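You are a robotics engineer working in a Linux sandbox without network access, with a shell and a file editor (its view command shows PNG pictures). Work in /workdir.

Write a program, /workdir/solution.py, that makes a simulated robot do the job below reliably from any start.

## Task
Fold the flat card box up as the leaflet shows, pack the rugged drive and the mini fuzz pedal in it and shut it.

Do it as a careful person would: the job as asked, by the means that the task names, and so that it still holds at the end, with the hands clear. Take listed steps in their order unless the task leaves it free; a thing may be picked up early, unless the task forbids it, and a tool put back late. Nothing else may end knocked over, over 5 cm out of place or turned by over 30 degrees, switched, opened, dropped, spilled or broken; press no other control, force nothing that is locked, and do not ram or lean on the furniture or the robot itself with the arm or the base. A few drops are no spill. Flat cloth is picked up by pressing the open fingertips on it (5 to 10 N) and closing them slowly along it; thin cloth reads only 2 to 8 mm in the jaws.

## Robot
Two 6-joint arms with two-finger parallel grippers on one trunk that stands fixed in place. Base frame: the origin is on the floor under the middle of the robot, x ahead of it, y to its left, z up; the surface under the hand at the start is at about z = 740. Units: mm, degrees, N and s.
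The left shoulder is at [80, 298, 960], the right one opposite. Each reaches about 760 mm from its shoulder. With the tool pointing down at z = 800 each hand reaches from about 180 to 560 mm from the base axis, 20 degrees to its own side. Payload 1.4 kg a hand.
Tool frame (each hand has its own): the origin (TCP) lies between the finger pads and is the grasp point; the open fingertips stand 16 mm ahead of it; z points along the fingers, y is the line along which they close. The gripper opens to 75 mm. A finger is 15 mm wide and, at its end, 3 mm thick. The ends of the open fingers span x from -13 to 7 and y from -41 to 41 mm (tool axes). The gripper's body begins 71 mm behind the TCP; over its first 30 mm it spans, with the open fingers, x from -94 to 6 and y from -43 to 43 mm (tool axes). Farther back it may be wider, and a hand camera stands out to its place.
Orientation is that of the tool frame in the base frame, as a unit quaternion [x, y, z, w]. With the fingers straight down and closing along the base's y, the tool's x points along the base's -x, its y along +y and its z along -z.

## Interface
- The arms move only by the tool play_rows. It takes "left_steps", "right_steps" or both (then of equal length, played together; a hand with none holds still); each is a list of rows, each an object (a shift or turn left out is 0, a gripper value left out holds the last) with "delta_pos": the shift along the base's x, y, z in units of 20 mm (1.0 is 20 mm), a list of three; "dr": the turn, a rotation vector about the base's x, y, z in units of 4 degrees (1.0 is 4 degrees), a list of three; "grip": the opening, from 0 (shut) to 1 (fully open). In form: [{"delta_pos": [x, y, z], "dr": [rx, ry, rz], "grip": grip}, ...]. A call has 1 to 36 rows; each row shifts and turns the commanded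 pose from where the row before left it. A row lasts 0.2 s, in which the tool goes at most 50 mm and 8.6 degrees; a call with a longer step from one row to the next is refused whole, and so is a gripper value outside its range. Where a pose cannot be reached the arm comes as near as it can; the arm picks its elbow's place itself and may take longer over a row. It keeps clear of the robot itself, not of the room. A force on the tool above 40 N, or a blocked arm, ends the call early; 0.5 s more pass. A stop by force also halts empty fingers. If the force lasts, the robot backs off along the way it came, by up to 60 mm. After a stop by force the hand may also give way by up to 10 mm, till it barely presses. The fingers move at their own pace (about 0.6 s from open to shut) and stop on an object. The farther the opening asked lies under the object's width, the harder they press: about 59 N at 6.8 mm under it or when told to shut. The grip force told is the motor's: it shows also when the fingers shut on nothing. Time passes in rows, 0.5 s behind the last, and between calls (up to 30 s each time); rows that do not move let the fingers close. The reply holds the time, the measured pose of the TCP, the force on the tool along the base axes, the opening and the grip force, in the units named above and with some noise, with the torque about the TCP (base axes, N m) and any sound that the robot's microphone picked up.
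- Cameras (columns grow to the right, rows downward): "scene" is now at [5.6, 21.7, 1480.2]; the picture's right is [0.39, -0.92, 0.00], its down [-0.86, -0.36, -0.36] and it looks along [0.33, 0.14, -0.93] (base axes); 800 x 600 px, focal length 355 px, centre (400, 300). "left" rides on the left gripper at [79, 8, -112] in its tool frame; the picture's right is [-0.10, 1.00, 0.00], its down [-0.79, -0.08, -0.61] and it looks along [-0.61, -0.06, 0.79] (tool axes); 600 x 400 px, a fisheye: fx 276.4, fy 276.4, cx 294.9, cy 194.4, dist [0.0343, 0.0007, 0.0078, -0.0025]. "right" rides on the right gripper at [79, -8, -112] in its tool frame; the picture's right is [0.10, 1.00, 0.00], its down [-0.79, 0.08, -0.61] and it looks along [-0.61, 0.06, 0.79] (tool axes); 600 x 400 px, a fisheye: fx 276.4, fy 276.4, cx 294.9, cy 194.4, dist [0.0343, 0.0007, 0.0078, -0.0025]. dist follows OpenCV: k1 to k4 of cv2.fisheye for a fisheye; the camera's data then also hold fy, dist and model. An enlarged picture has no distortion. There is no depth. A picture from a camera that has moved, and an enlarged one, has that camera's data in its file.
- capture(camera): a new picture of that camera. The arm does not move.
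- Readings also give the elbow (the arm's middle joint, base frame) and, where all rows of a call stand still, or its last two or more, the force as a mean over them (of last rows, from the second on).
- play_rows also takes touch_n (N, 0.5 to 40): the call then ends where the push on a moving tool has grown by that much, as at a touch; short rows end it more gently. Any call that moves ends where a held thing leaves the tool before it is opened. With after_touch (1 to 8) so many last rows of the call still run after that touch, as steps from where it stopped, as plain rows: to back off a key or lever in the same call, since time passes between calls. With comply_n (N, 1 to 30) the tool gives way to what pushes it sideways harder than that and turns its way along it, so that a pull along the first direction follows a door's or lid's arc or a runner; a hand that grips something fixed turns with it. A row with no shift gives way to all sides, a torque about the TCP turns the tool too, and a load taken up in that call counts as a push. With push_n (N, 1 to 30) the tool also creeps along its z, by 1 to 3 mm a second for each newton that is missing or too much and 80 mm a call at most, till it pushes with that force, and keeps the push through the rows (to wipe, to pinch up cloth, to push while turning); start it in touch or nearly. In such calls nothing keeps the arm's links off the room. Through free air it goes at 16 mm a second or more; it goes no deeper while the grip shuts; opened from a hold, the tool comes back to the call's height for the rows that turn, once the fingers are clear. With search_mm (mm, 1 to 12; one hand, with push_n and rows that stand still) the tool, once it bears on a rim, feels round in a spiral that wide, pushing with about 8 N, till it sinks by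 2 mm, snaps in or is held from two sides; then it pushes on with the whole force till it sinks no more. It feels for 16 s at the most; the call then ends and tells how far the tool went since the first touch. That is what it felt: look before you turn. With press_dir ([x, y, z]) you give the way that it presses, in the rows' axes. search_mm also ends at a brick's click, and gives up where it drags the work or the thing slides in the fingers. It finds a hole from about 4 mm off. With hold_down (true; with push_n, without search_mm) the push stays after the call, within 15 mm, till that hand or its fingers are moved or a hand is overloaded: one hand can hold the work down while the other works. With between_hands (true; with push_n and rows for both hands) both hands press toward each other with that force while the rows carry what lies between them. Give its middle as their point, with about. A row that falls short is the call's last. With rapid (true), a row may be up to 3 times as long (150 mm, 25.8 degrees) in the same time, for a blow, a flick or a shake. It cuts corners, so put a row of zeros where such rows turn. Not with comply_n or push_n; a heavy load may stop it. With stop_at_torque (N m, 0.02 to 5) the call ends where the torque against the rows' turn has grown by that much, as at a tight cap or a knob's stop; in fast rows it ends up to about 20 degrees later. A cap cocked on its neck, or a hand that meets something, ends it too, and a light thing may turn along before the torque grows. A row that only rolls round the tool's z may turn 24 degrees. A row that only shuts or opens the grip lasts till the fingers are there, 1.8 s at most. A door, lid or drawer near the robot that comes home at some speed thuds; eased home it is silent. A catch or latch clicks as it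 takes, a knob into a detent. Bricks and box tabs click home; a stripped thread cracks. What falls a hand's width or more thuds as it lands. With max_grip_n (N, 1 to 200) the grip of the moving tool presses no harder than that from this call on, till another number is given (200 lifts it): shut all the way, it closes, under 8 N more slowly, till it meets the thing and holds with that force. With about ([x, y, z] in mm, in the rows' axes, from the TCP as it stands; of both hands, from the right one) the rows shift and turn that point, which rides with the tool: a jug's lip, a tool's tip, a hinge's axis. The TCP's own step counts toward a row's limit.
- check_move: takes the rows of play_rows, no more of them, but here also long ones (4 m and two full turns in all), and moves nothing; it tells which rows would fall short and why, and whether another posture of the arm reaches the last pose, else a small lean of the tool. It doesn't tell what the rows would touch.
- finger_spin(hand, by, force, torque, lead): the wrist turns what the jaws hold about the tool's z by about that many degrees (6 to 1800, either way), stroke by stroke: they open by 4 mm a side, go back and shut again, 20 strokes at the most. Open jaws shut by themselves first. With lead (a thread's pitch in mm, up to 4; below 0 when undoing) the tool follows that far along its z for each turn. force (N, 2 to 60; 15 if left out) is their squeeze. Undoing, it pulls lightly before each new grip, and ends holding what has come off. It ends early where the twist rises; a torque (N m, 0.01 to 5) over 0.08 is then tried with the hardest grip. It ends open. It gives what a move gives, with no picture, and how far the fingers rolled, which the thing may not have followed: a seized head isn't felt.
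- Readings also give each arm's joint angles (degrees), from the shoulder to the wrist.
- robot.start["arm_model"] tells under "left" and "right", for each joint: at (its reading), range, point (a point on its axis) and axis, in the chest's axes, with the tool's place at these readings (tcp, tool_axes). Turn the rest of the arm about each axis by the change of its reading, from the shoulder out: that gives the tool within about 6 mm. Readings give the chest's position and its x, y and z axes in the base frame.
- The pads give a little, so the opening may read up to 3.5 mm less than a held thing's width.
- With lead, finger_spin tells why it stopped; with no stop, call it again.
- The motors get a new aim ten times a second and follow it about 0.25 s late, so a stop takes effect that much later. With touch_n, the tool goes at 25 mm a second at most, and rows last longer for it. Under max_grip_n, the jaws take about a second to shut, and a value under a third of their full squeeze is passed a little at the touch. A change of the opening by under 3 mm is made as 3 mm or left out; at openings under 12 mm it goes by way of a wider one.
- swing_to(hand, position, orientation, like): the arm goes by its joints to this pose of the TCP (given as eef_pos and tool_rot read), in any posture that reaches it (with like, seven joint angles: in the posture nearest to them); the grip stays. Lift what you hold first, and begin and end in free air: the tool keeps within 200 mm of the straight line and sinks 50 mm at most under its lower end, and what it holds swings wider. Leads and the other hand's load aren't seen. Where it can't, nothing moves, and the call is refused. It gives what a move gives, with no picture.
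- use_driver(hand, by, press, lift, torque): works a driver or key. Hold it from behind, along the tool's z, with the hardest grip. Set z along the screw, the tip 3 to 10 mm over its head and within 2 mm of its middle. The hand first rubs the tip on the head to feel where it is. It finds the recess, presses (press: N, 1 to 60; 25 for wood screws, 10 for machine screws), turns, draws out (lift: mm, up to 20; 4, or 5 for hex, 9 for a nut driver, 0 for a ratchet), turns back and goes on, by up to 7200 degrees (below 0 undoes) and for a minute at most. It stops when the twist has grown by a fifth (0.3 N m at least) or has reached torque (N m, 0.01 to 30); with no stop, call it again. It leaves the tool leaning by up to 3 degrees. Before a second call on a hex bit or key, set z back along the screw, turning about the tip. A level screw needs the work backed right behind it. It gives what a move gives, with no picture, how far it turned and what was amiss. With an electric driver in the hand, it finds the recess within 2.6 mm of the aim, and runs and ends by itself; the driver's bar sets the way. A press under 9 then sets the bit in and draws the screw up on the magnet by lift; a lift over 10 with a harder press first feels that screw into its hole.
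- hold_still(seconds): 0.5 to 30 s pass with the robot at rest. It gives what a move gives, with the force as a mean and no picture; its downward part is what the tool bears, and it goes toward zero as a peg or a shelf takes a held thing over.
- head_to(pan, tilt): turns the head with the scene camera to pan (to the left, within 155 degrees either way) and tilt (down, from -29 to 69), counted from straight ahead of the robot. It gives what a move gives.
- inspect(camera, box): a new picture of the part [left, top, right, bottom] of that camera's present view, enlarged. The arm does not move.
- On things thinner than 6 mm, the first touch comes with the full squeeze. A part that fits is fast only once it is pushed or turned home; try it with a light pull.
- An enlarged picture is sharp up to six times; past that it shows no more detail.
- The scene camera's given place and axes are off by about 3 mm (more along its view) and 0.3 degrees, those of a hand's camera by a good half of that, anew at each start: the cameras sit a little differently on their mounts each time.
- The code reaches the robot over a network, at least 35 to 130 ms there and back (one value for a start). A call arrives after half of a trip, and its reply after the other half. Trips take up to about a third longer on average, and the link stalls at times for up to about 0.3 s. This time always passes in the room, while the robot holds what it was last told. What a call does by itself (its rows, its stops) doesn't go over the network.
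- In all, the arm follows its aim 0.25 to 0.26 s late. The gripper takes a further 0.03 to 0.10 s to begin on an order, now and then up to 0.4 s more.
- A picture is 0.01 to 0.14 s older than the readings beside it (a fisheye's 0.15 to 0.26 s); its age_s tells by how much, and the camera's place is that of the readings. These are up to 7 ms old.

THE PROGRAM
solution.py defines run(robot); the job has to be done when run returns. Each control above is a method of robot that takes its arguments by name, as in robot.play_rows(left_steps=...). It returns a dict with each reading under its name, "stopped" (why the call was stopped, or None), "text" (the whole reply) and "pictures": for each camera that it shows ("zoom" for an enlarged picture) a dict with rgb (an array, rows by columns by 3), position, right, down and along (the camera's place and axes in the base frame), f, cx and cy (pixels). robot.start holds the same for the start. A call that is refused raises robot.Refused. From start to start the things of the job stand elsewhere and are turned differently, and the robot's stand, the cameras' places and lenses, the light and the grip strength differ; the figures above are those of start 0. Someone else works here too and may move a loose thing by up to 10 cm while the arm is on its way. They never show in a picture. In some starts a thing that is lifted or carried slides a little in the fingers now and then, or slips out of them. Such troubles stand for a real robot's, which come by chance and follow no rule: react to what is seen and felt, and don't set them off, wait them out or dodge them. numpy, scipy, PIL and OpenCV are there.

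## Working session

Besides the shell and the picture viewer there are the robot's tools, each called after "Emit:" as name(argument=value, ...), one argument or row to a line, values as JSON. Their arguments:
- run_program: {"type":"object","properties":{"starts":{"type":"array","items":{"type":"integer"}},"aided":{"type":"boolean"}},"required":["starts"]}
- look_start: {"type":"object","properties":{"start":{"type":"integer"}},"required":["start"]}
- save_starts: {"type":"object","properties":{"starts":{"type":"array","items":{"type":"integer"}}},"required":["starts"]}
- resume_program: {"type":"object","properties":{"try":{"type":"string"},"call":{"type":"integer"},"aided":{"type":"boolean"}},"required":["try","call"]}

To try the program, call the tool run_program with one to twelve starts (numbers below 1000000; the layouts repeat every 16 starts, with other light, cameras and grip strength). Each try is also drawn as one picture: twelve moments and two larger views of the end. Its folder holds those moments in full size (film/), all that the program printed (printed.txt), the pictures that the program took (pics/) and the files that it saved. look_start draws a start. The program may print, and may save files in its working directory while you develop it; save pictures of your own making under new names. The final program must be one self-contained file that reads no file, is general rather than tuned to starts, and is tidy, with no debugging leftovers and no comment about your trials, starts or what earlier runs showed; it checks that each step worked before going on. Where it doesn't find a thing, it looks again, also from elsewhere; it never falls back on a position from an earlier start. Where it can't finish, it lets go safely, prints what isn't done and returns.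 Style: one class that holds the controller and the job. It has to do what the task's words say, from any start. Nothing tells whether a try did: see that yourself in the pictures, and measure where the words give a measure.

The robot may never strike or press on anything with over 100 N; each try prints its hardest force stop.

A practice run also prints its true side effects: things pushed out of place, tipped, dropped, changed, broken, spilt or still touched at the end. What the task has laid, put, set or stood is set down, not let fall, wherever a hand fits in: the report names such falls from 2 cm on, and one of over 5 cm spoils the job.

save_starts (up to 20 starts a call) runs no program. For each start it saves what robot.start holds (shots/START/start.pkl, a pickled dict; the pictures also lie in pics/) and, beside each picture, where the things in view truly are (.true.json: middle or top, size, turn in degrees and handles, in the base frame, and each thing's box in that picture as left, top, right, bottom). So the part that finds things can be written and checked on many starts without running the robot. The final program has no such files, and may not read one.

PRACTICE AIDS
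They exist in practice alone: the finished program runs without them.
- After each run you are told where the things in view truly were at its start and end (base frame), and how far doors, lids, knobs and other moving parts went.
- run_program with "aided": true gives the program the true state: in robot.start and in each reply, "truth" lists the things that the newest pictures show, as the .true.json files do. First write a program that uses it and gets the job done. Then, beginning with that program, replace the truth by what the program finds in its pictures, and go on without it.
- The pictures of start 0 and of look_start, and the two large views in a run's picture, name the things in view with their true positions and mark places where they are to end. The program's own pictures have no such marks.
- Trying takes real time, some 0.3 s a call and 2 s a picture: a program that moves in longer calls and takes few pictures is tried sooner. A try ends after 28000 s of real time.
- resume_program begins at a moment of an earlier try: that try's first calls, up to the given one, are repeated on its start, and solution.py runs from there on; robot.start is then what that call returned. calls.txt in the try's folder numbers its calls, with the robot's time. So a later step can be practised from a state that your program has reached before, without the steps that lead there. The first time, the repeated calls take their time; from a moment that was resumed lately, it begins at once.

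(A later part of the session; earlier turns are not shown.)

```bash
cd /workdir && ls && wc -l dev/[a-z]_*.py && cat dev/rg.sh && dev/rg.sh 112_start0 455 490
```

```text
dev
dev_bak1
pics
runs
shots
solution.py
start0
  166 dev/a_math.py
  123 dev/b_card.py
  306 dev/c_ctrl.py
  273 dev/c_see.py
  156 dev/c_take.py
  418 dev/d_job.py
  176 dev/e_run.py
  110 dev/z_dev.py
 1728 total
#!/bin/bash
# rg.sh run from to [pattern] : compact log lines of a call range
cd /workdir; awk -v a=$2 -v b=$3 '$1>=a && $1<=b' runs/$1/log.txt | grep -Ev "MARK| flute " | grep -E "${4:-.}" | sed -E 's/ +/ /g; s/\[ /[/g; s/ \]/]/g; s/ mv//; s/\.[0-9]?([] ])/\1/g' | { [ -z "$F" ] && sed -E 's/ F \[[^]]*\]//' || cat; } | cut -c1-${W:-110}
455 hold_floor r [-12 -31 10] err [-0 -1 -1] w 0.0
456 hold_floor r [-19 -40 -2] err [-7 -10 -6] w 0.0
457 travel l [179 121 80] err [-2 0 -4] w 39.6
458 raise_lid l [180 121 13] err [-1 -1 -1] w 39.6
459 raise_lid l [185 96 13] err [3 6 3] w 39.8
460 follow l [175 96 32] err [-0 -0 1] w 39.8
461 follow l [163 98 56] err [-0 0 -0] w 39.8
462 follow l [149 98 73] err [1 6 -3] w 39.8
463 follow l [128 101 89] err [5 14 -2] w 39.8
464 follow l [127 100 90] err [3 13 -1] w 39.8
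465 follow l [100 100 101] err [6 11 -0] w 39.8
466 follow l [96 100 103] err [3 11 0] w 39.8
467 follow l [67 103 106] err [5 12 0] w 39.8
468 follow l [63 103 106] err [2 12 0] w 39.8
469 follow l [45 105 105] err [5 12 1] w 39.8
470 raise_lid l [58 107 126] err [0 -1 -2] w 2.1
471 raise_lid l [58 108 125] err w 2.1
472 rise r [-13 -37 85] err [2 2 0] w 0.0
473 travel r [57 -151 183] err [0 -1 -1] w 49.9
474 go r [61 -111 127] err [0 -2 -1] w 49.9
475 go r [63 -109 128] err [2 0 -0] w 49.9
476 go r [61 -109 127] err [0 -0 -0] w 49.9
477 raise_lid r [60 -109 127] err [-0 -0 -0] w 26.0
477 TROUBLE [('fold', 1583), ('fold_lid_parts', 1366), ('raise_lid', 1291), ('check_grip', 1295)] RuntimeError
478 SNAP trouble B=90 lb=94 lf=90 ls=88 L=6 fl=-1 rb=94 rf=90 rs=90 box=[385, 71, 742],2,t0
479 withdraw r [60 -110 127] err w 61.0
480 rise r [59 -110 127] err [-0 0 -0] w 61.0
481 park r [-138 -452 222] err [-0 1 2] w 61.0
482 withdraw l [50 110 124] err w 36.8
483 rise l [47 110 123] err [-2 0 -1] w 36.8
484 park l [-126 306 219] err [0 0 -0] w 36.8
485 box [339 52 16] 0.8
485 CHECK folding the wings and the flap in False ls=88/89 rs=90/89 lf=90/0 rf=90/0 lb=94/94 rb=94/94 F=90/89 
485 EXC [('experiment', 1733), ('job', 1705), ('build_lid', 1587), ('attempt', 1689), ('attempt', 1456)] Runti
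```

```bash
cd /workdir && cat dev/d_job.py
```

```text
    # ---- the tray

    def drag_blank(self):
        """Press on the flat blank with both hands and slide it to the bench."""
        def track(point):
            return [placed(pose, point) for pose in self.blank_way()]
        places = ((170, 55), (-10, -20)) if self.folds['left side'] else ((35, 108), (35, -108))
        tracks = {hand: track([*place, CARD]) for hand, place in zip(HANDS, places)}
        axes = {hand: self.leaning(hand, tracks[hand], 5) for hand in HANDS}
        self.travel(**{hand: dict(at=tracks[hand][0] + 50 * UP, axes=axes[hand], gap=0) for hand in HANDS})
        self.move(50, 25, True, **{hand: dict(at=tracks[hand][0] + 6 * UP, axes=axes[hand]) for hand in HANDS})
        self.move(30, **{hand: dict(at=tracks[hand][0], axes=axes[hand], push=-8 * UP) for hand in HANDS})
        goals = {hand: track(self.in_box(self.tip(hand)[0]))[-1] for hand in HANDS}
        self.move(30, **{hand: [dict(at=at, push=3.5 * (at - last) / (np.linalg.norm(at - last) + 1) - 8 * UP)
                                for last, at in zip(points, points[1:])] for hand, points in tracks.items()})
        for _ in range(8):
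            lacks = {hand: (goals[hand] - self.tip(hand)[0]) * [1, 1, 0] for hand in HANDS}
            if max(map(np.linalg.norm, lacks.values())) < 3:
                break
            self.move(**{hand: dict(push=self.push[hand] + lack / max(np.linalg.norm(lack) / 1.5, 6), seconds=0.4)
                         for hand, lack in lacks.items()})
        self.move(30, **{hand: [dict(push=-4 * UP), dict(at=tracks[hand][-1] + 40 * UP, push=0 * UP)] for hand in HANDS})

    def hold_floor(self, hand, x, y, tilt=35, spin=0, toward=90):
        """Press the box to the table."""
        axes = lean(tilt, -toward * SIGN[hand], -spin * SIGN[hand])
        self.travel(**{hand: self.spot((x, y, 85), axes)})
        self.move(80, 25, True, **{hand: self.spot((x, y, 12), axes)})
        self.move(15, **{hand: [self.spot((x, y, 4), axes, push=-force * UP) for force in (2, 20)]})

    def pry(self, hand, edge, inward, spin, roll, span=65):
        """Bend a flat panel a little off the table: one finger presses beyond its crease, the other pad lifts its edge.

        inward is the heading from the point on the edge toward the crease, spin the tool's heading."""
        across = rz(inward)
        finger = 1 if (lean(0, 0, spin)[:, 1] @ across[:, 0]) > 0 else -1

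        def spot(z, tilt, gap, press=0):
            return self.spot([*edge, z] + span * across[:, 0], turn(-tilt * across[:, 1]) @ lean(slant, spin, spin), gap,
                             finger, -press * UP)
        for slant in range(0, 41, 4):
            point = spot(CARD, -roll, span)
            if self.reaches(hand, point['at'], point['axes'], 7):
                break
        tilt, level = 4, 2.7
        self.travel(**{hand: spot(75, tilt, span + 9)})
        self.move(60, 25, True, **{hand: spot(25, tilt, span + 9)})
        self.go(hand, **spot(12, tilt, span + 9), speed=30, within=2)
        self.move(12, **{hand: spot(CARD, tilt, span + 9, 2)})
        for _ in range(4):
            self.move(20, 5, **{hand: [spot(CARD, tilt, span + 9, 22), dict(seconds=0.4)]})
            lack = level - np.degrees(self.tip(hand)[1][:, 2] @ rz(self.box[2]) @ across[:, 0]) / cosd(slant)
            self.note('tilt', tilt, level - lack, 0)
            if abs(lack) < 0.7:
                break
            tilt = min(tilt + np.clip(1.2 * lack, -2, 2), 8)
        self.move(**{hand: [dict(spot(CARD, tilt, span, 22), gap=span - 9), dict(seconds=0.8)]})
        self.move(20, 10, options=dict(max_grip_n=15), **{hand: [
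            dict(spot(CARD, tilt - 4, span, 22), gap=span - 13), dict(spot(CARD, tilt - 7, span, 22), gap=span - 34),
            dict(spot(CARD, -roll, span - 8, 22), gap=span - 34), dict(seconds=2)]})
        held = self.width(hand) > span - 29
        self.move(40, options=dict(max_grip_n=200), **{hand: [spot(CARD, -roll, 75, 12), spot(25, -roll, 75), spot(75, 0, 75)]})
        return held

    def fold_side(self, hand):
        s = SIGN[hand]

        def spot(y, z, gap=30, push=(0, 0)):
            return self.spot((-15, s * y, z), lean(38, -90 * s) @ ry(-18), gap, s, (0, s * push[0], push[1]))

        def arc(angle):
            along, normal = np.array([cosd(angle), sind(angle)]), np.array([-sind(angle), cosd(angle)])
            slope = max(angle, 52)
            at = [91.4, 1.5] + 43.6 * along - 1.5 * normal - 11 * np.array([cosd(slope), sind(slope)])
            return spot(*at, 30, np.interp(angle, [15, 50, 135, 150], [4, 5, 6.5, 12]) * normal - along)
        self.hold_floor(OTHER[hand], -15, -20 * s)
        self.travel(**{hand: spot(146, 75)})
        self.move(60, 30, True, **{hand: [spot(146, 20), spot(142, 8)]})
        self.move(10, **{hand: [spot(142, 1, push=(0, -1)), dict(seconds=0.4)]})
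        level = self.fingertip(hand, s)[2]
        self.move(12, **{hand: [spot(142, level + 2), spot(128, level + 3, push=(-2, 0.5))]})
        self.follow(hand, [arc(angle) for angle in (20, 35, 50, 65, 80, 95, 108, 121, 133)])
        self.move(20, **{hand: [arc(142), arc(150)]})
        self.call('hold_still', seconds=5)
        self.move(30, **{hand: [arc(135), dict(arc(115), push=0.5 * arc(115)['push']), dict(arc(90), push=0 * UP), spot(115, 50), spot(115, 85)]})

    def nudge_side(self, hand):
        """Push a side that has sagged upright again."""
        s = SIGN[hand]

        def spot(y, z, force=0):
            return self.spot((0, s * y, z), lean(15, -90 * s), push=(0, -s * force, 0))
        self.hold_floor(OTHER[hand], -8, -22 * s, 33, 15)
        self.travel(**{hand: spot(125, 80)})
        self.move(60, 25, True, **{hand: spot(125, 30)})
        self.move(20, **{hand: [spot(96, 30, 3), dict(seconds=2), spot(115, 30)]})

    def fold_ear(self, hand, end):
        """Sweep an ear (end -1 at the front, 1 at the back) round till it nearly lies against its side."""
        s = SIGN[hand]
        side = rx(-3 * s)

        def arc(angle, back=0, up=0, force=0.0):
            tilt = np.interp(angle, [70, 130], [18, -8])
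            axes = side @ (lean(tilt, -45 * s, 52 * s) if end < 0 else rx(-s * tilt) @ lean(8, 0))
            along = side @ [end * cosd(angle), -s * sind(angle), 0]
            normal = side @ [-end * sind(angle), -s * cosd(angle), 0]
            height = np.interp(angle, [60, 110], [14, 22])
            at = ([end * 63.1, s * 91.4, 1.5 + up] + height * side[:, 2] + 38 * along
                  - (1.5 + back + finger_reach(axes, normal, 42 - height)) * normal)
            return self.spot(at, axes, push=force * normal)
        start = min(self.folds[hand + (' back ear' if end > 0 else ' front ear')] - 4, -18)
        self.travel(**{hand: arc(start, 10, 65)})
        self.move(60, 25, True, **{hand: arc(start, 10)})
        self.move(25, **{hand: [arc(angle, force=0.8) for angle in np.linspace(start + 3, 160 + 5 * end, 13)]})
        self.call('hold_still', seconds=4)
        self.move(40, **{hand: [arc(150), arc(150, 0, 30), arc(150, 0, 65)]})

    def inner_wall(self, angles, run=44.3):
        """A point on the inner wall's outer face, run mm from its crease, and the direction into it."""
        ways = np.array([[-cosd(angle), 0, sind(angle)] for angle in np.cumsum(angles)])
        normal = np.cross([0, 1, 0], ways[2])
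        return [-66.6, 50, 1.5] + [43.2, 6.6, run] @ ways - 1.5 * normal, normal

    def raise_front(self, start=None):
        """Lift the front panels by their edge and crease the wall's top.

        With a start angle there is room for the finger beside the edge; else it slides up to it on the table."""
        def lift(front, depth, force=1.0, off=0):
            edge = self.inner_wall((front, min(front / 2, 6) * force, min(front / 2, 5) * force))[0]
            inward = [-66.6, 50, 1.5] - edge
            inward /= np.linalg.norm(inward)
            way = np.cross(inward, [0, 1, 0])
            tilt = np.interp(front, [0, 50, 90], [8, 20, 14])
            at = edge - depth * ry(-tilt)[:, 2] - [off, 0, 0]
            push = np.interp(front, [0, 10, 30], [-1.5, 3.3, 2.8]) * way + np.interp(front, [12, 55], [5.5, 0]) * inward
            return self.spot(at, ry(-tilt) @ rx(-np.interp(front, [25, 60], [0, 20])) @ lean(0, 0, -90),
                             np.interp(front, [30, 70], [70, 42]), -1, force * push, way=way)
        self.hold_floor('right', 15, -30, 30, 55)
        if start is None:
            self.travel(left=lift(0, -75, 0, -2))
            self.move(50, 25, True, left=[lift(0, -35, 0, 6), lift(0, -6, 0, 6)])
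            self.move(15, left=[dict(lift(0, 0, 0, 5), push=-2 * UP), dict(lift(0, 1), seconds=1)])
        else:
            self.travel(left=lift(start, -55, 0, -20))
            self.move(40, 25, True, left=lift(start, -15, 0, 8))
            self.move(40, 25, True, left=[lift(start, -6, 0, 8), lift(start, 13, 0, 8)])
            self.move(15, left=dict(lift(start + 3, 15), seconds=1))
        for front, depth in ((12, 16), (20, 17), (32, 18), (46, 21), (60, 25), (75, 29), (88, 30)):
            if front > (start or 0) + 3:
                self.follow('left', [lift(front, depth)], most=2)
        self.crease_top()

    def crease_top(self):
        """Bend the top of the upright front wall over, pushing square to it close above the crease."""
        hinge = np.array([-62, 50, 44])

        def bend(angle, force):
            slope = min(angle - 6, 85)
            return self.spot(hinge + ry(angle) @ (24 * UP), ry(-12) @ rx(-20) @ lean(0, 0, -90), 42, -1,
                             ry(slope) @ [force, 0, 0])
        angle, force = 0, 7
        for _ in range(16):
            point = bend(angle + 16, force)
            self.move(15, left=[point, dict(seconds=0.4)], right=dict(push=point['push'] * [-0.7, -0.7, 0] - 20 * UP))
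            x, _, z = self.fingertip('left', -1) - hinge
            self.note('crease', angle, force, x, z)
            if x < -4 or np.hypot(x, z) > 42:
                break
            force = min(force + (1.5 if atand(x, z) < angle + 8 else 0.4), 17)
            angle = atand(x, z)
            if angle > 100:
                break
        if angle < 85:
            raise RuntimeError('the top does not bend')
        self.folds['top'] = 56
        self.move(30, left=[dict(seconds=3), bend(75, 6), bend(55, 0)], right=dict(push=-20 * UP))
        at = self.tip('left')[0]
        self.move(50, left=[dict(at=at + rz(self.box[2]) @ [-35, 0, up]) for up in (5, 50)])

    def lock_front(self):
        """Roll the inner wall over with the far finger, squeeze the double wall and rock it till the tabs click."""
        def roll(angles, tilt, gap, ahead=0.0, down=0.0, off=0, up=0):
            at, normal = self.inner_wall(angles, np.interp(sum(angles), [180, 216], [24, 32]))
            at += [-np.interp(sum(angles), [130, 200], [3, 0]), 0, up] - off * normal
            return self.spot(at, ry(-tilt) @ rx(-22) @ lean(0, 0, -90), gap, 1, (ahead, 0, -down))

        def rock(tilt):
            return self.spot((-63.5 + tilt / 4, 50, 14), ry(tilt) @ rx(-22) @ lean(0, 0, -90), push=-5 * UP)
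        self.hold_floor('right', 15, -30, 30, 55)
        self.travel(left=roll((51, 54, 10), 15, 0, off=12, up=45))
        self.move(50, 25, True, left=roll((51, 54, 10), 15, 0, off=12))
        for step in (((62, 58, 12), 20, 30, 1.2, 1.2), ((72, 66, 13), 28, 54, 1.6, 2.8), ((86, 68, 13), 28, 38, 3.5, 3.5),
                     ((90, 78, 15), 18, 37, 3, 7), ((90, 86, 25), 10, 38, 1.5, 10), ((90, 86, 40), 5, 38, 0, 11),
                     ((90, 86, 55), 3, 32, 0, 10), ((90, 86, 70), 0, 25, 0, 7), ((90, 86, 85), 0, 17, 0, 6)):
            point = roll(*step)
            self.move(15, left=[point, dict(seconds=0.6)])
            x, _, z = self.in_box(self.tip('left')[0]) - self.in_box(point['at'])
            if x < -11 or z > 14:
                raise RuntimeError('the inner wall slipped from under the finger')
        self.move(10, left=[roll((90, 90, 90), 0, 5, 0, 8), dict(seconds=1)])
        for tilt in (6, 12, 16):
            if self.clicks < 2:
                self.move(10, 8, options=dict(max_grip_n=15), left=[rock(tilt), dict(seconds=0.8)])
        self.move(10, 8, options=dict(max_grip_n=200), left=[rock(0), dict(seconds=0.4)])
        self.move(30, left=[dict(push=0 * UP), dict(gap=40)])

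    def wall_grip(self, angle=0, up=0, gap=0, force=0):
        """The left hand's waypoint on the front wall of the tray, which is tipped back by angle."""
        crease = np.array([66.6, 0, 1.5])
        return self.spot(crease + ry(angle) @ ([-63.3, 30, 14 + up] - crease), ry(angle) @ lean(28, -90, -90), gap,
                         push=-force * UP)

    def take_tray(self):
        """Slide the tray onto the bench by its front wall, and keep hold of it."""
        self.travel(left=self.wall_grip(0, 65, 30))
        self.go('left', **self.wall_grip(0, 40, 30), within=3)
        self.go('left', **self.wall_grip(0, 0, 30), within=2)
        self.move(left=[self.wall_grip(), dict(seconds=0.6)])
        self.check_grip('left', 6, 12, 'the front wall')
        self.box = self.bench.copy()
        self.go('left', **self.wall_grip(0, 1), speed=30, spin=15, within=2)

    def release_tray(self):
        self.move(25, 15, left=[self.wall_grip(force=1), self.wall_grip(gap=30), dict(seconds=0.4)])

    def bend_back(self):
        """Tip the tray back, so that the table bends the back wall."""
        self.take_tray()
        arc = [self.wall_grip(angle, force=3.5) for angle in (8, 18, 28, 33, 38)]
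        arc = [point for point in arc if self.reaches('left', point['at'], point['axes'], 0)]
        self.move(25, 15, left=arc + [dict(seconds=2)] + [self.wall_grip(angle, force=2) for angle in (28, 18, 8)])
        self.release_tray()

    # ---- the lid

    def wing_grip(self, hand, back, lid, wing=0, gap=0, out=0, push=(0, 0, 0)):
        """The waypoint at which a hand has the upper corner of its wing between the jaws."""
        s = SIGN[hand]
        at, axes = folded(hand + ' wing', {'back': back, 'lid': lid, hand + ' wing': wing}, (194, s * 109, 1.5))
        axes = axes @ ry(90) @ lean(36, -90 * s, -90 * s)
        return self.spot(at - out * axes[:, 2], axes, gap, push=push)

    def raise_lid(self):
        def lift(back, force=2.2, out=0, up=0):
            at, lid = folded('lid', dict(back=back, lid=min(back / 3, 8)), (185, 122.6, 0))
            axes = lean(np.interp(back, [4, 22, 35], [45, 62, 68]), -70 - back / 6, -np.interp(back, [0, 90], [12, 96]))
            return self.spot(at + np.interp(back, [22, 45], [17, 32]) * axes[:, 2] + [0, out, up], axes, 40, 1,
                             force * lid[:, 2] - [0, 0.5 * force * cosd(back), 0], way=lid[:, 2])
        self.hold_floor('right', -12, -30, 35, 45, 45)
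        start = max(4, self.folds['back'] + self.folds['lid'] - 10)
        press = -1.0 * (start < 6)
        self.travel(left=lift(start, 0, 24, 75))
        self.move(60, 25, True, left=lift(start, 0, 24 + start / 2, 6))
        self.move(25, left=[lift(start, 1.5 * press, 22), lift(start, press, -6)])
        for back in (12, 22, 35, 50, 65, 80, 90):
            if back > start:
                self.follow('left', [lift(back)], 6, 1.5, 35)
        self.move(20, left=[self.wing_grip('left', 90, 6, 0, 12, push=(-1.5, 0, 0)), dict(seconds=0.4), dict(gap=0), dict(seconds=0.6)])
        self.check_grip('left', 1, 4.5, 'the left wing')
        self.move(left=dict(push=np.array([-1.5, 0, -3])))
        self.rise('right')
        self.travel(right=[self.spot((-10, -130, 180), lean(35, 90, 70), 50), self.wing_grip('right', 90, 4, 0, 50, 70)])
        self.go('right', **self.wing_grip('right', 90, 4, 0, 50), within=2)
        self.move(right=[self.wing_grip('right', 90, 4), dict(seconds=0.6)])
        self.check_grip('right', 1, 4.5, 'the right wing')

    def check_grip(self, hand, least, most, what):
        if not least < self.width(hand) < most:
            raise RuntimeError(f'no grip on {what}')

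    def flap_grip(self, back, lid, flap, gap=0, out=0):
        """The right hand's waypoint on the flap; where the lid leans far back, the hand leans a little ahead of it."""
        at, axes = folded('flap', dict(back=back, lid=lid, flap=flap), (248, -35, 1.5))
        axes = axes @ ry(90 - max(0, 160 - 1.7 * (back + lid) - flap)) @ lean(38, 90, 90)
        return self.spot(at - out * axes[:, 2], axes, gap)

    def take_flap(self, *angles):
        self.travel(right=self.flap_grip(*angles, 60, 55))
        self.go('right', **self.flap_grip(*angles, 60), within=2)
        self.move(right=[self.flap_grip(*angles), dict(seconds=0.6)])
        self.check_grip('right', 1, 4.5, 'the flap')

    def fold_flap(self):
        def both(*steps):
            self.move(40, 20, left=[dict(self.wing_clamp('left', 170, 0, 0, 0, *step[:2]), push=-2 * UP) for step in steps],
                      right=[self.flap_grip(*step) for step in steps])
        self.take_flap(90, 6, 0)
        both((88, 3, 25), (85, 0, 50), (82, 0, 75), (80, 0, 95))
        self.call('hold_still', seconds=2)
        both((84, 0, 75), (88, 0, 55))
        self.move(50, right=[self.flap_grip(88, 0, 55, 24), self.flap_grip(88, 0, 55, 24, 40)])

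    def crease_flap(self):
        """With the lid leaning back, turn the flap so far that it springs back to a little under square."""
        start = np.array([self.folds[name] for name in ('back', 'lid', 'flap')])
        self.take_tray()
        self.move(left=self.wall_grip(force=5))
        self.take_flap(*start)
        self.move(40, 20, right=[self.flap_grip(*angles) for angles in np.linspace(start, (42, 0, 135), 8)[1:]])
        self.call('hold_still', seconds=4)
        self.check_grip('right', 1, 4.5, 'the flap')
        self.move(40, 25, right=[self.flap_grip(46, 3, *step) for step in ((115,), (95,), (76,), (76, 30), (76, 30, 45))])
        self.folds['flap'] = 74
        self.release_tray()

    def wing_clamp(self, hand, wing, gap, force=0.0, out=0, back=90, lid=4, ahead=0):
        """The waypoint at which the near fingertip bears on the wing, the far finger being behind the lid."""
        s = SIGN[hand]
        at, _ = folded(hand + ' wing', {'back': back, 'lid': lid, hand + ' wing': wing}, (182, s * 111, 0))
        axes = ry(90 - back - lid) @ lean(55, -88 * s, -88 * s)
        return self.spot(at + [ahead, s * (out + 3), 0], axes, gap, -s, (0, -s * force, 0))

    def fold_wing(self, hand):
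        """Twist the held wing in, then clamp it flat against the lid, so that it springs back to just over square."""
        def brace(force):
            return {OTHER[hand]: dict(push=rz(self.box[2]) @ [-1.5, SIGN[hand] * force, -3])}

        def clamp(ahead):
            self.go(hand, **self.wing_clamp(hand, 68, 42, out=12, ahead=ahead), speed=30, within=3)
            for wing, gap, force in (70, 42, 0.5), (90, 40, 3), (110, 32, 4), (130, 24, 4), (150, 16, 3), (170, 0, 1):
                self.move(15, **{hand: [self.wing_clamp(hand, wing, gap, force, ahead=ahead * gap / 42), dict(seconds=0.4)]},
                          **brace(force))
                if self.width(hand) > max(gap + 5, 12):
                    self.move(30, **{hand: [dict(gap=50), self.wing_clamp(hand, 90, 50, out=20, ahead=ahead)]}, **brace(0))
                    return False
            return True
        twist = [self.wing_grip(hand, 90, 4, wing) for wing in range(15, 136, 15)]
        self.move(40, 20, **{hand: twist + [dict(seconds=3)]}, **brace(0))
        self.check_grip(hand, 1, 6, f'the {hand} wing')
        self.move(50, 25, **{hand: [self.wing_grip(hand, 90, 4, *step) for step in ((115,), (95,), (70,), (70, 24), (70, 24, 45))]})
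        self.move(80, 35, True, **{hand: [self.wing_grip(hand, 90, 4, 20, 40, 60), self.wing_clamp(hand, 68, 42, out=35)]})
        if not any(clamp(ahead + 2 * SIGN[hand]) for ahead in (2, 11, 20, -7)):
            raise RuntimeError(f'the {hand} wing does not fold')

    def release_wing(self, hand, back=90, lid=4):
        self.move(30, **{hand: [self.wing_clamp(hand, *step, back, lid)
                                for step in ((170, 0, 0, 0), (150, 30, 0, 0), (110, 50, 0, 0), (90, 50, 0, 30))]})

    def fold_lid_parts(self):
        self.raise_lid()
        self.fold_wing('right')
        self.fold_wing('left')
        self.release_wing('right')
        self.travel(right=self.spot((50, -130, 230), lean(30, 90, 85), 42))
        self.fold_flap()
        self.travel(right=self.spot((-10, -130, 200), lean(35, 90, 70)))
        self.hold_floor('right', -12, -30, 35, 45, 45)
        self.release_wing('left', 84, 0)
        self.park('left')

    def hook_lid(self, back, lid):
        """Hook the lid's top with the far finger and draw it upright."""
        def hook(back, lid, depth, force=0.0, behind=0, up=0):
            slant = max(0, 105 - back - lid)
            at, axes = folded('lid', dict(back=back, lid=lid), (232.6 - depth * cosd(slant), -12, -depth * sind(slant)))
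            return self.spot(at + [behind, 0, up], lean(33, -62, -85), 75, 1, force * np.minimum(axes[:, 2], [1, 0, 0]))
        self.travel(left=hook(back, lid, 21, 0, 25, 75))
        self.move(60, 25, True, left=hook(back, lid, 21, 0, 25))
        self.move(40, left=[hook(back + 10, lid, 21, 0.4), hook(back / 2 + 50, lid / 2 + 5, 22, 0.9), hook(90, 24, 24, 1.7)])

    def hold_rim(self):
        """Pin the box with the right fingers on the top of its front wall, beside the flap's way."""
        def spot(z, push=(0, 0, 0)):
            return self.spot((-63.5, -73, z), ry(-5) @ lean(40, 90, 150), push=push)
        self.travel(right=spot(95))
        self.go('right', **spot(54), speed=40, within=2)
        self.move(15, right=[spot(48), dict(spot(47, (1, 1.5, -12)), seconds=1)])

    def tuck_flap(self):
        """Hold the lid down with the far finger, turn the flap in with the near one, and swing it behind the front wall."""
        hinge = np.array([70, -20, 44.5])

        def pinch(lid, pitch, gap, press, shove=0.0, run=78):
            """The far fingertip on the lid, run mm from its hinge, and the hand pitched against it."""
            swing = ry(90 - lid)
            return self.spot(hinge + swing @ [-run, 0, 5.5], swing @ ry(-pitch) @ lean(38, -90, -90), gap, 1,
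                             (shove, 0, -press))

        def felt():
            """The lid's angle and the far fingertip's run."""
            x, _, z = self.fingertip('left', 1) - hinge
            self.note('felt', atand(-x, z) + atand(5.5, np.hypot(x, z)), np.hypot(x, z))
            return atand(-x, z) + atand(5.5, np.hypot(x, z)), np.hypot(x, z)
        self.move(22, 15, left=[pinch(35, 60, 75, 1.1, -1.5, 98), pinch(51, 42, 75, 1.5, -1.2, 90),
                                pinch(66, 26, 75, 1.6, -0.4, 80), dict(seconds=1)])
        press = 1.8 + np.clip(0.4 * (66 - felt()[0]), -1.3, 1.5)
        self.move(15, left=pinch(66, 26, 66, press, 0.8))
        for shove in (2.2, 3.2, 4.2, 5):
            self.move(8, left=[pinch(67, 31, 48, press, shove), dict(seconds=0.6)])
            if felt()[1] < 80:
                break
        self.move(15, 12, left=[pinch(lid, pitch, 48, press + 0.6, shove) for lid, pitch in ((74, 30), (81, 25))]
                  + [dict(seconds=0.4)])
        if felt()[0] < 71:
            raise RuntimeError('the flap does not go in')
        self.move(40, right=[dict(push=0 * UP), dict(at=self.on_box(-85, -90, 58))])
        self.move(20, left=[pinch(82, 4, 50, press + 1, 0.5), pinch(85, -14, 52, 4)])
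        for press in (8, 12):
            self.move(20, left=[pinch(93, -18, 52, press, -1, 84), dict(seconds=0.6)])
            if felt()[0] > 91:
                break
        self.call('hold_still', seconds=12)

    def press_lid(self):
        """Press a lid home whose flap is already behind the front wall."""
        axes = lean(35, -90)
        self.travel(left=self.spot((-30, 0, 110), axes))
        self.move(25, left=[self.spot((-30, 0, 55), axes, push=-3 * UP), self.spot((-30, 0, 45), axes, push=-10 * UP)])
        self.call('hold_still', seconds=20)
        self.rise('left')

    def shut_lid(self):
        self.hold_rim()
        self.hook_lid(self.folds['back'], self.folds['lid'])
        self.tuck_flap()
        self.rise('left')
```

```bash
cd /workdir && cat dev/e_run.py && cat dev/c_take.py
```

```text
    # ---- the job

    def attempt(self, what, act, check, tries=3):
        """Repeat a step until a look with the hands clear shows it done."""
        for _ in range(tries):
            try:
                act()
            except RuntimeError as trouble:
                print(f'{what}: {trouble}')
            self.withdraw()
            if check():
                return
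        raise RuntimeError(f'{what} did not work')

    def survey(self):
        self.park(*HANDS)
        self.find_blank()
        for name in ITEMS:
            self.find_item(name)
        self.map_table()
        self.choose_bench()
        for hand in HANDS:
            self.calibrate(hand, VIEWS[:4])

    def make_room(self, within=(12, 20, 6)):
        """See that the blank lies on the bench, with no item in the hands' way."""
        def act():
            names = sorted(filter(self.in_the_way, ITEMS), key=lambda name: self.items[name][0])
            if names:
                self.set_aside(names[0])
            else:
                self.drag_blank()

        def ready():
            flat = LID + FRONT * int(self.folds['front'] < 10) if self.folds['left side'] else PANELS
            self.box = self.search(self.look(), 'card', box_solids(self.folds), flat, self.bench, 350, 90)
            self.find_box(flat)
            for name in ITEMS:
                self.find_item(name)
            return bool(np.all(abs(self.box - self.bench) < within)) and not any(map(self.in_the_way, ITEMS))
        if not ready():
            self.attempt('making room for the blank', act, ready, 14)

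    def prepare(self):
        self.make_room((7, 8, 3))
        for hand in HANDS:
            self.calibrate(hand, VIEWS[2:])

    def see_sides(self):
        self.find_box(LID + FRONT)
        camera = self.look(self.on_box(0, 0, 30), 270)
        for part, hand in product((' side', ' front ear', ' back ear'), HANDS):
            self.folds[hand + part] = self.fluted_angle(camera, hand + part) or 0

    def raise_side(self, hand):
        def act():
            self.make_room()
            if self.folds[hand + ' side'] > 62:
                self.nudge_side(hand)
                return
            if self.folds[hand + ' side'] < 15:
                lifted = self.pry(hand, (0, SIGN[hand] * 135), -90 * SIGN[hand], 0, 18)
                self.withdraw()
                self.find_box(LID + FRONT)
                if not lifted:
                    return
            self.fold_side(hand)

        def check():
            self.see_sides()
            return self.folds[hand + ' side'] > 80
        self.attempt(f'folding the {hand} side up', act, check, 9)

    def turn_ears_in(self, hand):
        ears = ((1, hand + ' back ear'), (-1, hand + ' front ear'))[::SIGN[hand]]

        def act():
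            self.make_room()
            self.hold_floor(OTHER[hand], -8, -22 * SIGN[hand], 33, 15)
            for end, name in ears:
                if self.folds[name] < 70:
                    self.fold_ear(hand, end)

        def check():
            self.see_sides()
            return all(self.folds[name] >= 70 for _, name in ears)
        self.attempt(f'turning the {hand} ears in', act, check)

    def build_front(self):
        def act():
            self.make_room((9, 20, 6))
            if self.folds['front'] > 14 or self.on_box(-157.7, 10)[0] < self.edge - 25:
                self.raise_front(self.folds['front'])
            elif self.pry('left', (-157.7, 10), 0, -90, 34):
                self.withdraw()
                self.find_box(LID)
                self.raise_front()

        def raised():
            seen = self.outlined_angles(self.find_box(LID), FRONT, front=range(0, 91, 5), top=(0, self.folds['top']))
            self.folds.update(front=seen['front'], top=self.folds['top'] * (seen['front'] > 30))
            return self.folds['top'] > 0

        def locked():
            self.folds.update(front=89, top=85, inner=95)
            self.see_sides()
            return self.clicks > 0
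        self.attempt('folding the front wall up', act, raised, 9)
        self.attempt('locking the front wall', self.lock_front, locked, 4)

    def see_lid(self, back=(47,), lid=range(-6, 70, 3)):
        camera = self.find_box(TRAY, (50, 0, 50), 380)
        self.folds.update(self.outlined_angles(camera, LID, back=back, lid=lid))
        return camera

    def build_sides(self):
        for hand in HANDS:
            self.raise_side(hand)

    def build_ears(self):
        for hand in HANDS[::-1]:
            self.turn_ears_in(hand)
        for hand in HANDS:
            if self.folds[hand + ' side'] <= 80:
                self.raise_side(hand)

    def build_lid(self):
        def bent():
            self.see_lid(range(0, 50, 2), (0,))
            return self.folds['back'] > 5

        def folded_in():
            camera = self.see_lid()
            for hand in HANDS:
                self.folds[hand + ' wing'] = self.fluted_angle(camera, hand + ' wing') or 0
            self.folds.update(self.outlined_angles(camera, LID, flap=range(0, 100, 4)))
            return min(self.folds['left wing'], self.folds['right wing']) > 86

        def fold():
            self.fold_lid_parts()
            self.folds.update({'flap': 52, 'left wing': 100, 'right wing': 100})
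        self.choose_bench(20)
        self.attempt('bending the back wall', self.bend_back, bent)
        self.attempt('folding the wings and the flap in', fold, folded_in, 1)
        self.attempt('creasing the flap', self.crease_flap, folded_in)

    def fill(self):
        for name in ITEMS:
            def packed():
                self.see_lid()
                self.find_item(name)
                return self.is_packed(name)
            self.find_item(name)
            self.attempt(f'packing the {name}', lambda: self.pack(name), packed, 5)

    def close(self):
        def act():
            if self.folds['lid'] > 78:
                self.press_lid()
            else:
                self.shut_lid()

        def shut():
            if self.sight_item('pedal', self.see_lid(), self.items['pedal'], 30):
                return False
            self.travel(right=self.spot((-25, -135, 90), lean(15, 90, 90), 75))
            self.folds.update(back=88, flap=86)
            self.folds.update(self.outlined_angles(self.hand_view('right'), ('lid', 'left side'), lid=range(60, 95, 2)))
            self.park('right')
            return self.folds['lid'] >= 88
        self.attempt('shutting the lid', act, shut, 5)

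    def stages(self):
        return (self.survey, self.prepare, self.build_sides, self.build_ears, self.build_front, self.build_lid,
                self.fill, self.close)

    # ---- the two items

    def grasp(self, pose, pitch, up=0.0, gap=0):
        """The waypoint for holding an item that lies at this pose."""
        return dict(at=placed(pose, [pitch / 8, 0, 5 + up]), axes=lean(pitch, pose[2], pose[2]), gap=gap)

    def grasp_cost(self, hand, pose, pitch, margin=3):
        """How near the fingers' bulge and the hand's camera come to other things; infinite out of reach."""
        if not all(self.reaches(hand, point['at'], point['axes'], margin) and body_gap(point['at'], point['axes'], 75) > 2 * margin
                   for point in (self.grasp(pose, pitch, up) for up in (0, 62))):
            return np.inf
        camera = ry(-pitch) @ [-79, 0, 128]
        *bulge, behind = sample(self.room, on_map(placed(pose, [*product((35, 65), (-50, 0, 50), [0]), camera])))
        return 4 * max(12 - min(bulge), 0) + max(25 - behind, 0) * np.clip(112 - camera[2], 0, 15) / 10

    def grasps(self, name):
        """The ways to take an item, as cost, hand, pose and pitch, the best first."""
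        ways = []
        for hand, flip, pitch in product(HANDS, (0, 180), range(-4, 41, 4)):
            pose = self.items[name] + [0, 0, flip]
            across = SIGN[hand] * (self.bench[1] - pose[1]) > 0
            cost = self.grasp_cost(hand, pose, pitch) + abs(pitch - 12) + 15 * across
            if cost < 90 and (pose[0] > 320 or self.clears_robot(hand, [self.grasp(pose, pitch, up) for up in (62, 0)])):
                ways.append((cost, hand, pose, pitch))
        return sorted(ways, key=lambda way: way[0])

    def legs(self, poses, pitch, low):
        """The waypoints for carrying an item through these poses: low over open table, else over the things."""
        points, last = [], None
        for start, goal in zip(poses, poses[1:]):
            height = low if sample(self.room, on_map(np.linspace(start, goal, 20)[2:])).min() > 48 else OVER_THINGS
            points += [self.grasp(pose, pitch, height) for pose in (start, goal)[height == last:]]
            last = height
        return points

    def carry(self, name, hand, start, pitch, way, height, floor=0):
        """Take an item along the way's poses and set it down at the last; tells whether it got there."""
        def facing(pose):
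            bearing = self.bearing(hand, pose)
            return np.r_[pose[:2], bearing + wrap(pose[2] - bearing)]

        def held():
            return abs(self.width(hand) - ITEMS[name][1]) < 4 and self.now[hand + '_finger_force'] > 10

        def set_down(pose, level):
            self.go(hand, **self.grasp(pose, pitch, level + 8), speed=40, within=2)
            self.move(20, **{hand: [self.grasp(pose, pitch, level - 1), dict(seconds=0.4),
                                    dict(gap=ITEMS[name][1] + 14), dict(seconds=0.6)]})
            self.rise(hand, 65)
        self.travel(**{hand: self.grasp(start, pitch, 62, 75)})
        seen = self.sight_item(name, self.hand_view(hand), start, 130)
        change = self.items[name] - start
        change[2] = wrap(change[2], 180)
        if not seen or abs(change).max() > 12:
            return False
        start = facing(start + change)
        self.go(hand, **self.grasp(start, pitch, 32, 75), within=3)
        self.move(40, 25, True, **{hand: self.grasp(start, pitch, 0, 75)})
        self.move(**{hand: [self.grasp(start, pitch), dict(seconds=0.6)]})
        if not held():
            return False
        try:
            self.move(100, 35, True, True, **{hand: self.legs([start, *way], pitch, height)})
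            if held():
                self.go(hand, **self.grasp(way[-1], pitch, height - 4), within=3)
        except RuntimeError:
            self.travel(**{hand: self.grasp(start, pitch, OVER_THINGS)})
            set_down(start, 0)
            raise
        if not held():
            return False
        set_down(way[-1], floor)
        self.items[name] = way[-1]
        return True

    def room_for(self, name):
        """How much room an item has at each place of the table."""
        others = covered([self.item_area(other) for other in ITEMS if other != name]
                         + [placed(self.box, corners) for corners in box_solids(self.folds).values()])
        return np.min([self.room, distances(~others), MAP[..., 0] - self.edge + 35], 0)

    def slide(self, name):
        """Slide an item that no hand can grasp to a handier place, with the fingertips on its middle."""
        def cost(goal):
            return (max(self.stretch(hand, goal) - 440, 0) + max(300 - goal[0], 0)
                    + 2 * max(55 - sample(room, on_map(goal[None]))[0], 0))
        at, room = placed(self.items[name], [0, 0, ITEMS[name][2] + 2]), self.room_for(name)
        hand = 'left' if at[1] > 0 else 'right'
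        goal = min((at + rz(heading) @ [far, 0, 0] for heading in range(0, 360, 15) for far in (35, 70)), key=cost)
        axes = self.leaning(hand, [at, at + 50 * UP, goal], 10)
        if axes is None or goal[0] < self.edge + 30:
            raise RuntimeError(f'the {name} is out of reach')
        self.note('slide', at, goal, cost(goal))
        self.travel(**{hand: dict(at=at + 50 * UP, axes=axes, gap=0)})
        self.go(hand, at + 8 * UP, axes, within=4)
        pull = 3.5 * (goal - at) / np.linalg.norm(goal - at) - 6 * UP
        self.move(30, **{hand: [dict(at=at, push=-6 * UP), dict(push=pull), dict(at=goal), dict(push=-2 * UP)]})

    def blank_way(self):
        """The poses through which the blank slides to the bench."""
        change = self.bench - self.box
        return np.linspace(self.box, self.bench, int(max(np.linalg.norm(change[:2]) / 20, abs(change[2]) / 8)) + 2)

    def work_area(self):
        hull = np.concatenate(list(box_solids({}).values()))
        return covered([placed(self.bench, ELBOW_ROOM)] + [placed(pose, hull) for pose in self.blank_way()], 5)

    def in_the_way(self, name):
        return bool((covered([self.item_area(name)]) & self.work_area()).any())

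    def free_places(self, name, hand):
        """The places beside the work area where this hand could lay an item, as cost and pose, the best first."""
        room = np.minimum(self.room_for(name), distances(~self.work_area()) + 6)
        places = []
        for x, y, _ in MAP[::3, ::3][room[::3, ::3] > 50]:
            stretch = self.stretch(hand, (x, y))
            if SIGN[hand] * (y - self.bench[1]) < 0 or not 150 < stretch < 600 or x < 250:
                continue
            way = np.linspace(self.items[name][:2], (x, y), 30)
            blocked = np.mean(sample(self.room, on_map(way)) < 3)
            cost = np.linalg.norm(way[-1] - way[0]) * (0.05 + 0.4 * blocked) + max(stretch - 470, 0) / 4 + max(285 - x, 0)
            for swing in range(-60, 61, 20):
                pose = np.array([x, y, self.bearing(hand, (x, y)) + swing])
                least = sample(room, on_map(placed(pose, [[-25, 0, 0], [25, 0, 0]]))).min()
                if least > 48:
                    places.append((cost + 3 * max(58 - least, 0) + abs(swing) / 10, pose))
        return sorted(places, key=lambda place: place[0])[:150]

    def set_aside(self, name):
        places, least, plan = {hand: self.free_places(name, hand) for hand in HANDS}, np.inf, None
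        for cost, hand, start, pitch in self.grasps(name):
            for more, goal in places[hand]:
                total = cost + more + (self.grasp_cost(hand, goal, pitch, 6) if cost + more < least else 0)
                if total < least:
                    least, plan = total, (hand, start, pitch, [goal])
        self.note('aside', name, least, plan)
        if plan:
            self.carry(name, *plan, 42)
        else:
            self.slide(name)

    def is_packed(self, name):
        return bool((abs(self.in_box(self.item_area(name))[:, :2] - [5, 0]) < [57, 76]).all())

    def pack(self, name):
        goal = np.r_[self.on_box(5, {'drive': 31, 'pedal': -38}[name])[:2], self.box[2]]
        plans = [grasp for grasp in self.grasps(name) if self.grasp_cost(grasp[1], goal, grasp[3]) < np.inf]
        if not plans:
            self.slide(name)
            return
        _, hand, start, pitch = plans[0]
        self.note('pack', name, _, hand, start, pitch)
        beside = np.r_[self.on_box(-15, SIGN[hand] * 150)[:2], self.box[2]]
        if self.carry(name, hand, start, pitch, [beside, goal], 54, CARD):
            self.move(80, **{hand: self.grasp(beside, pitch, 70, 75)})
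```

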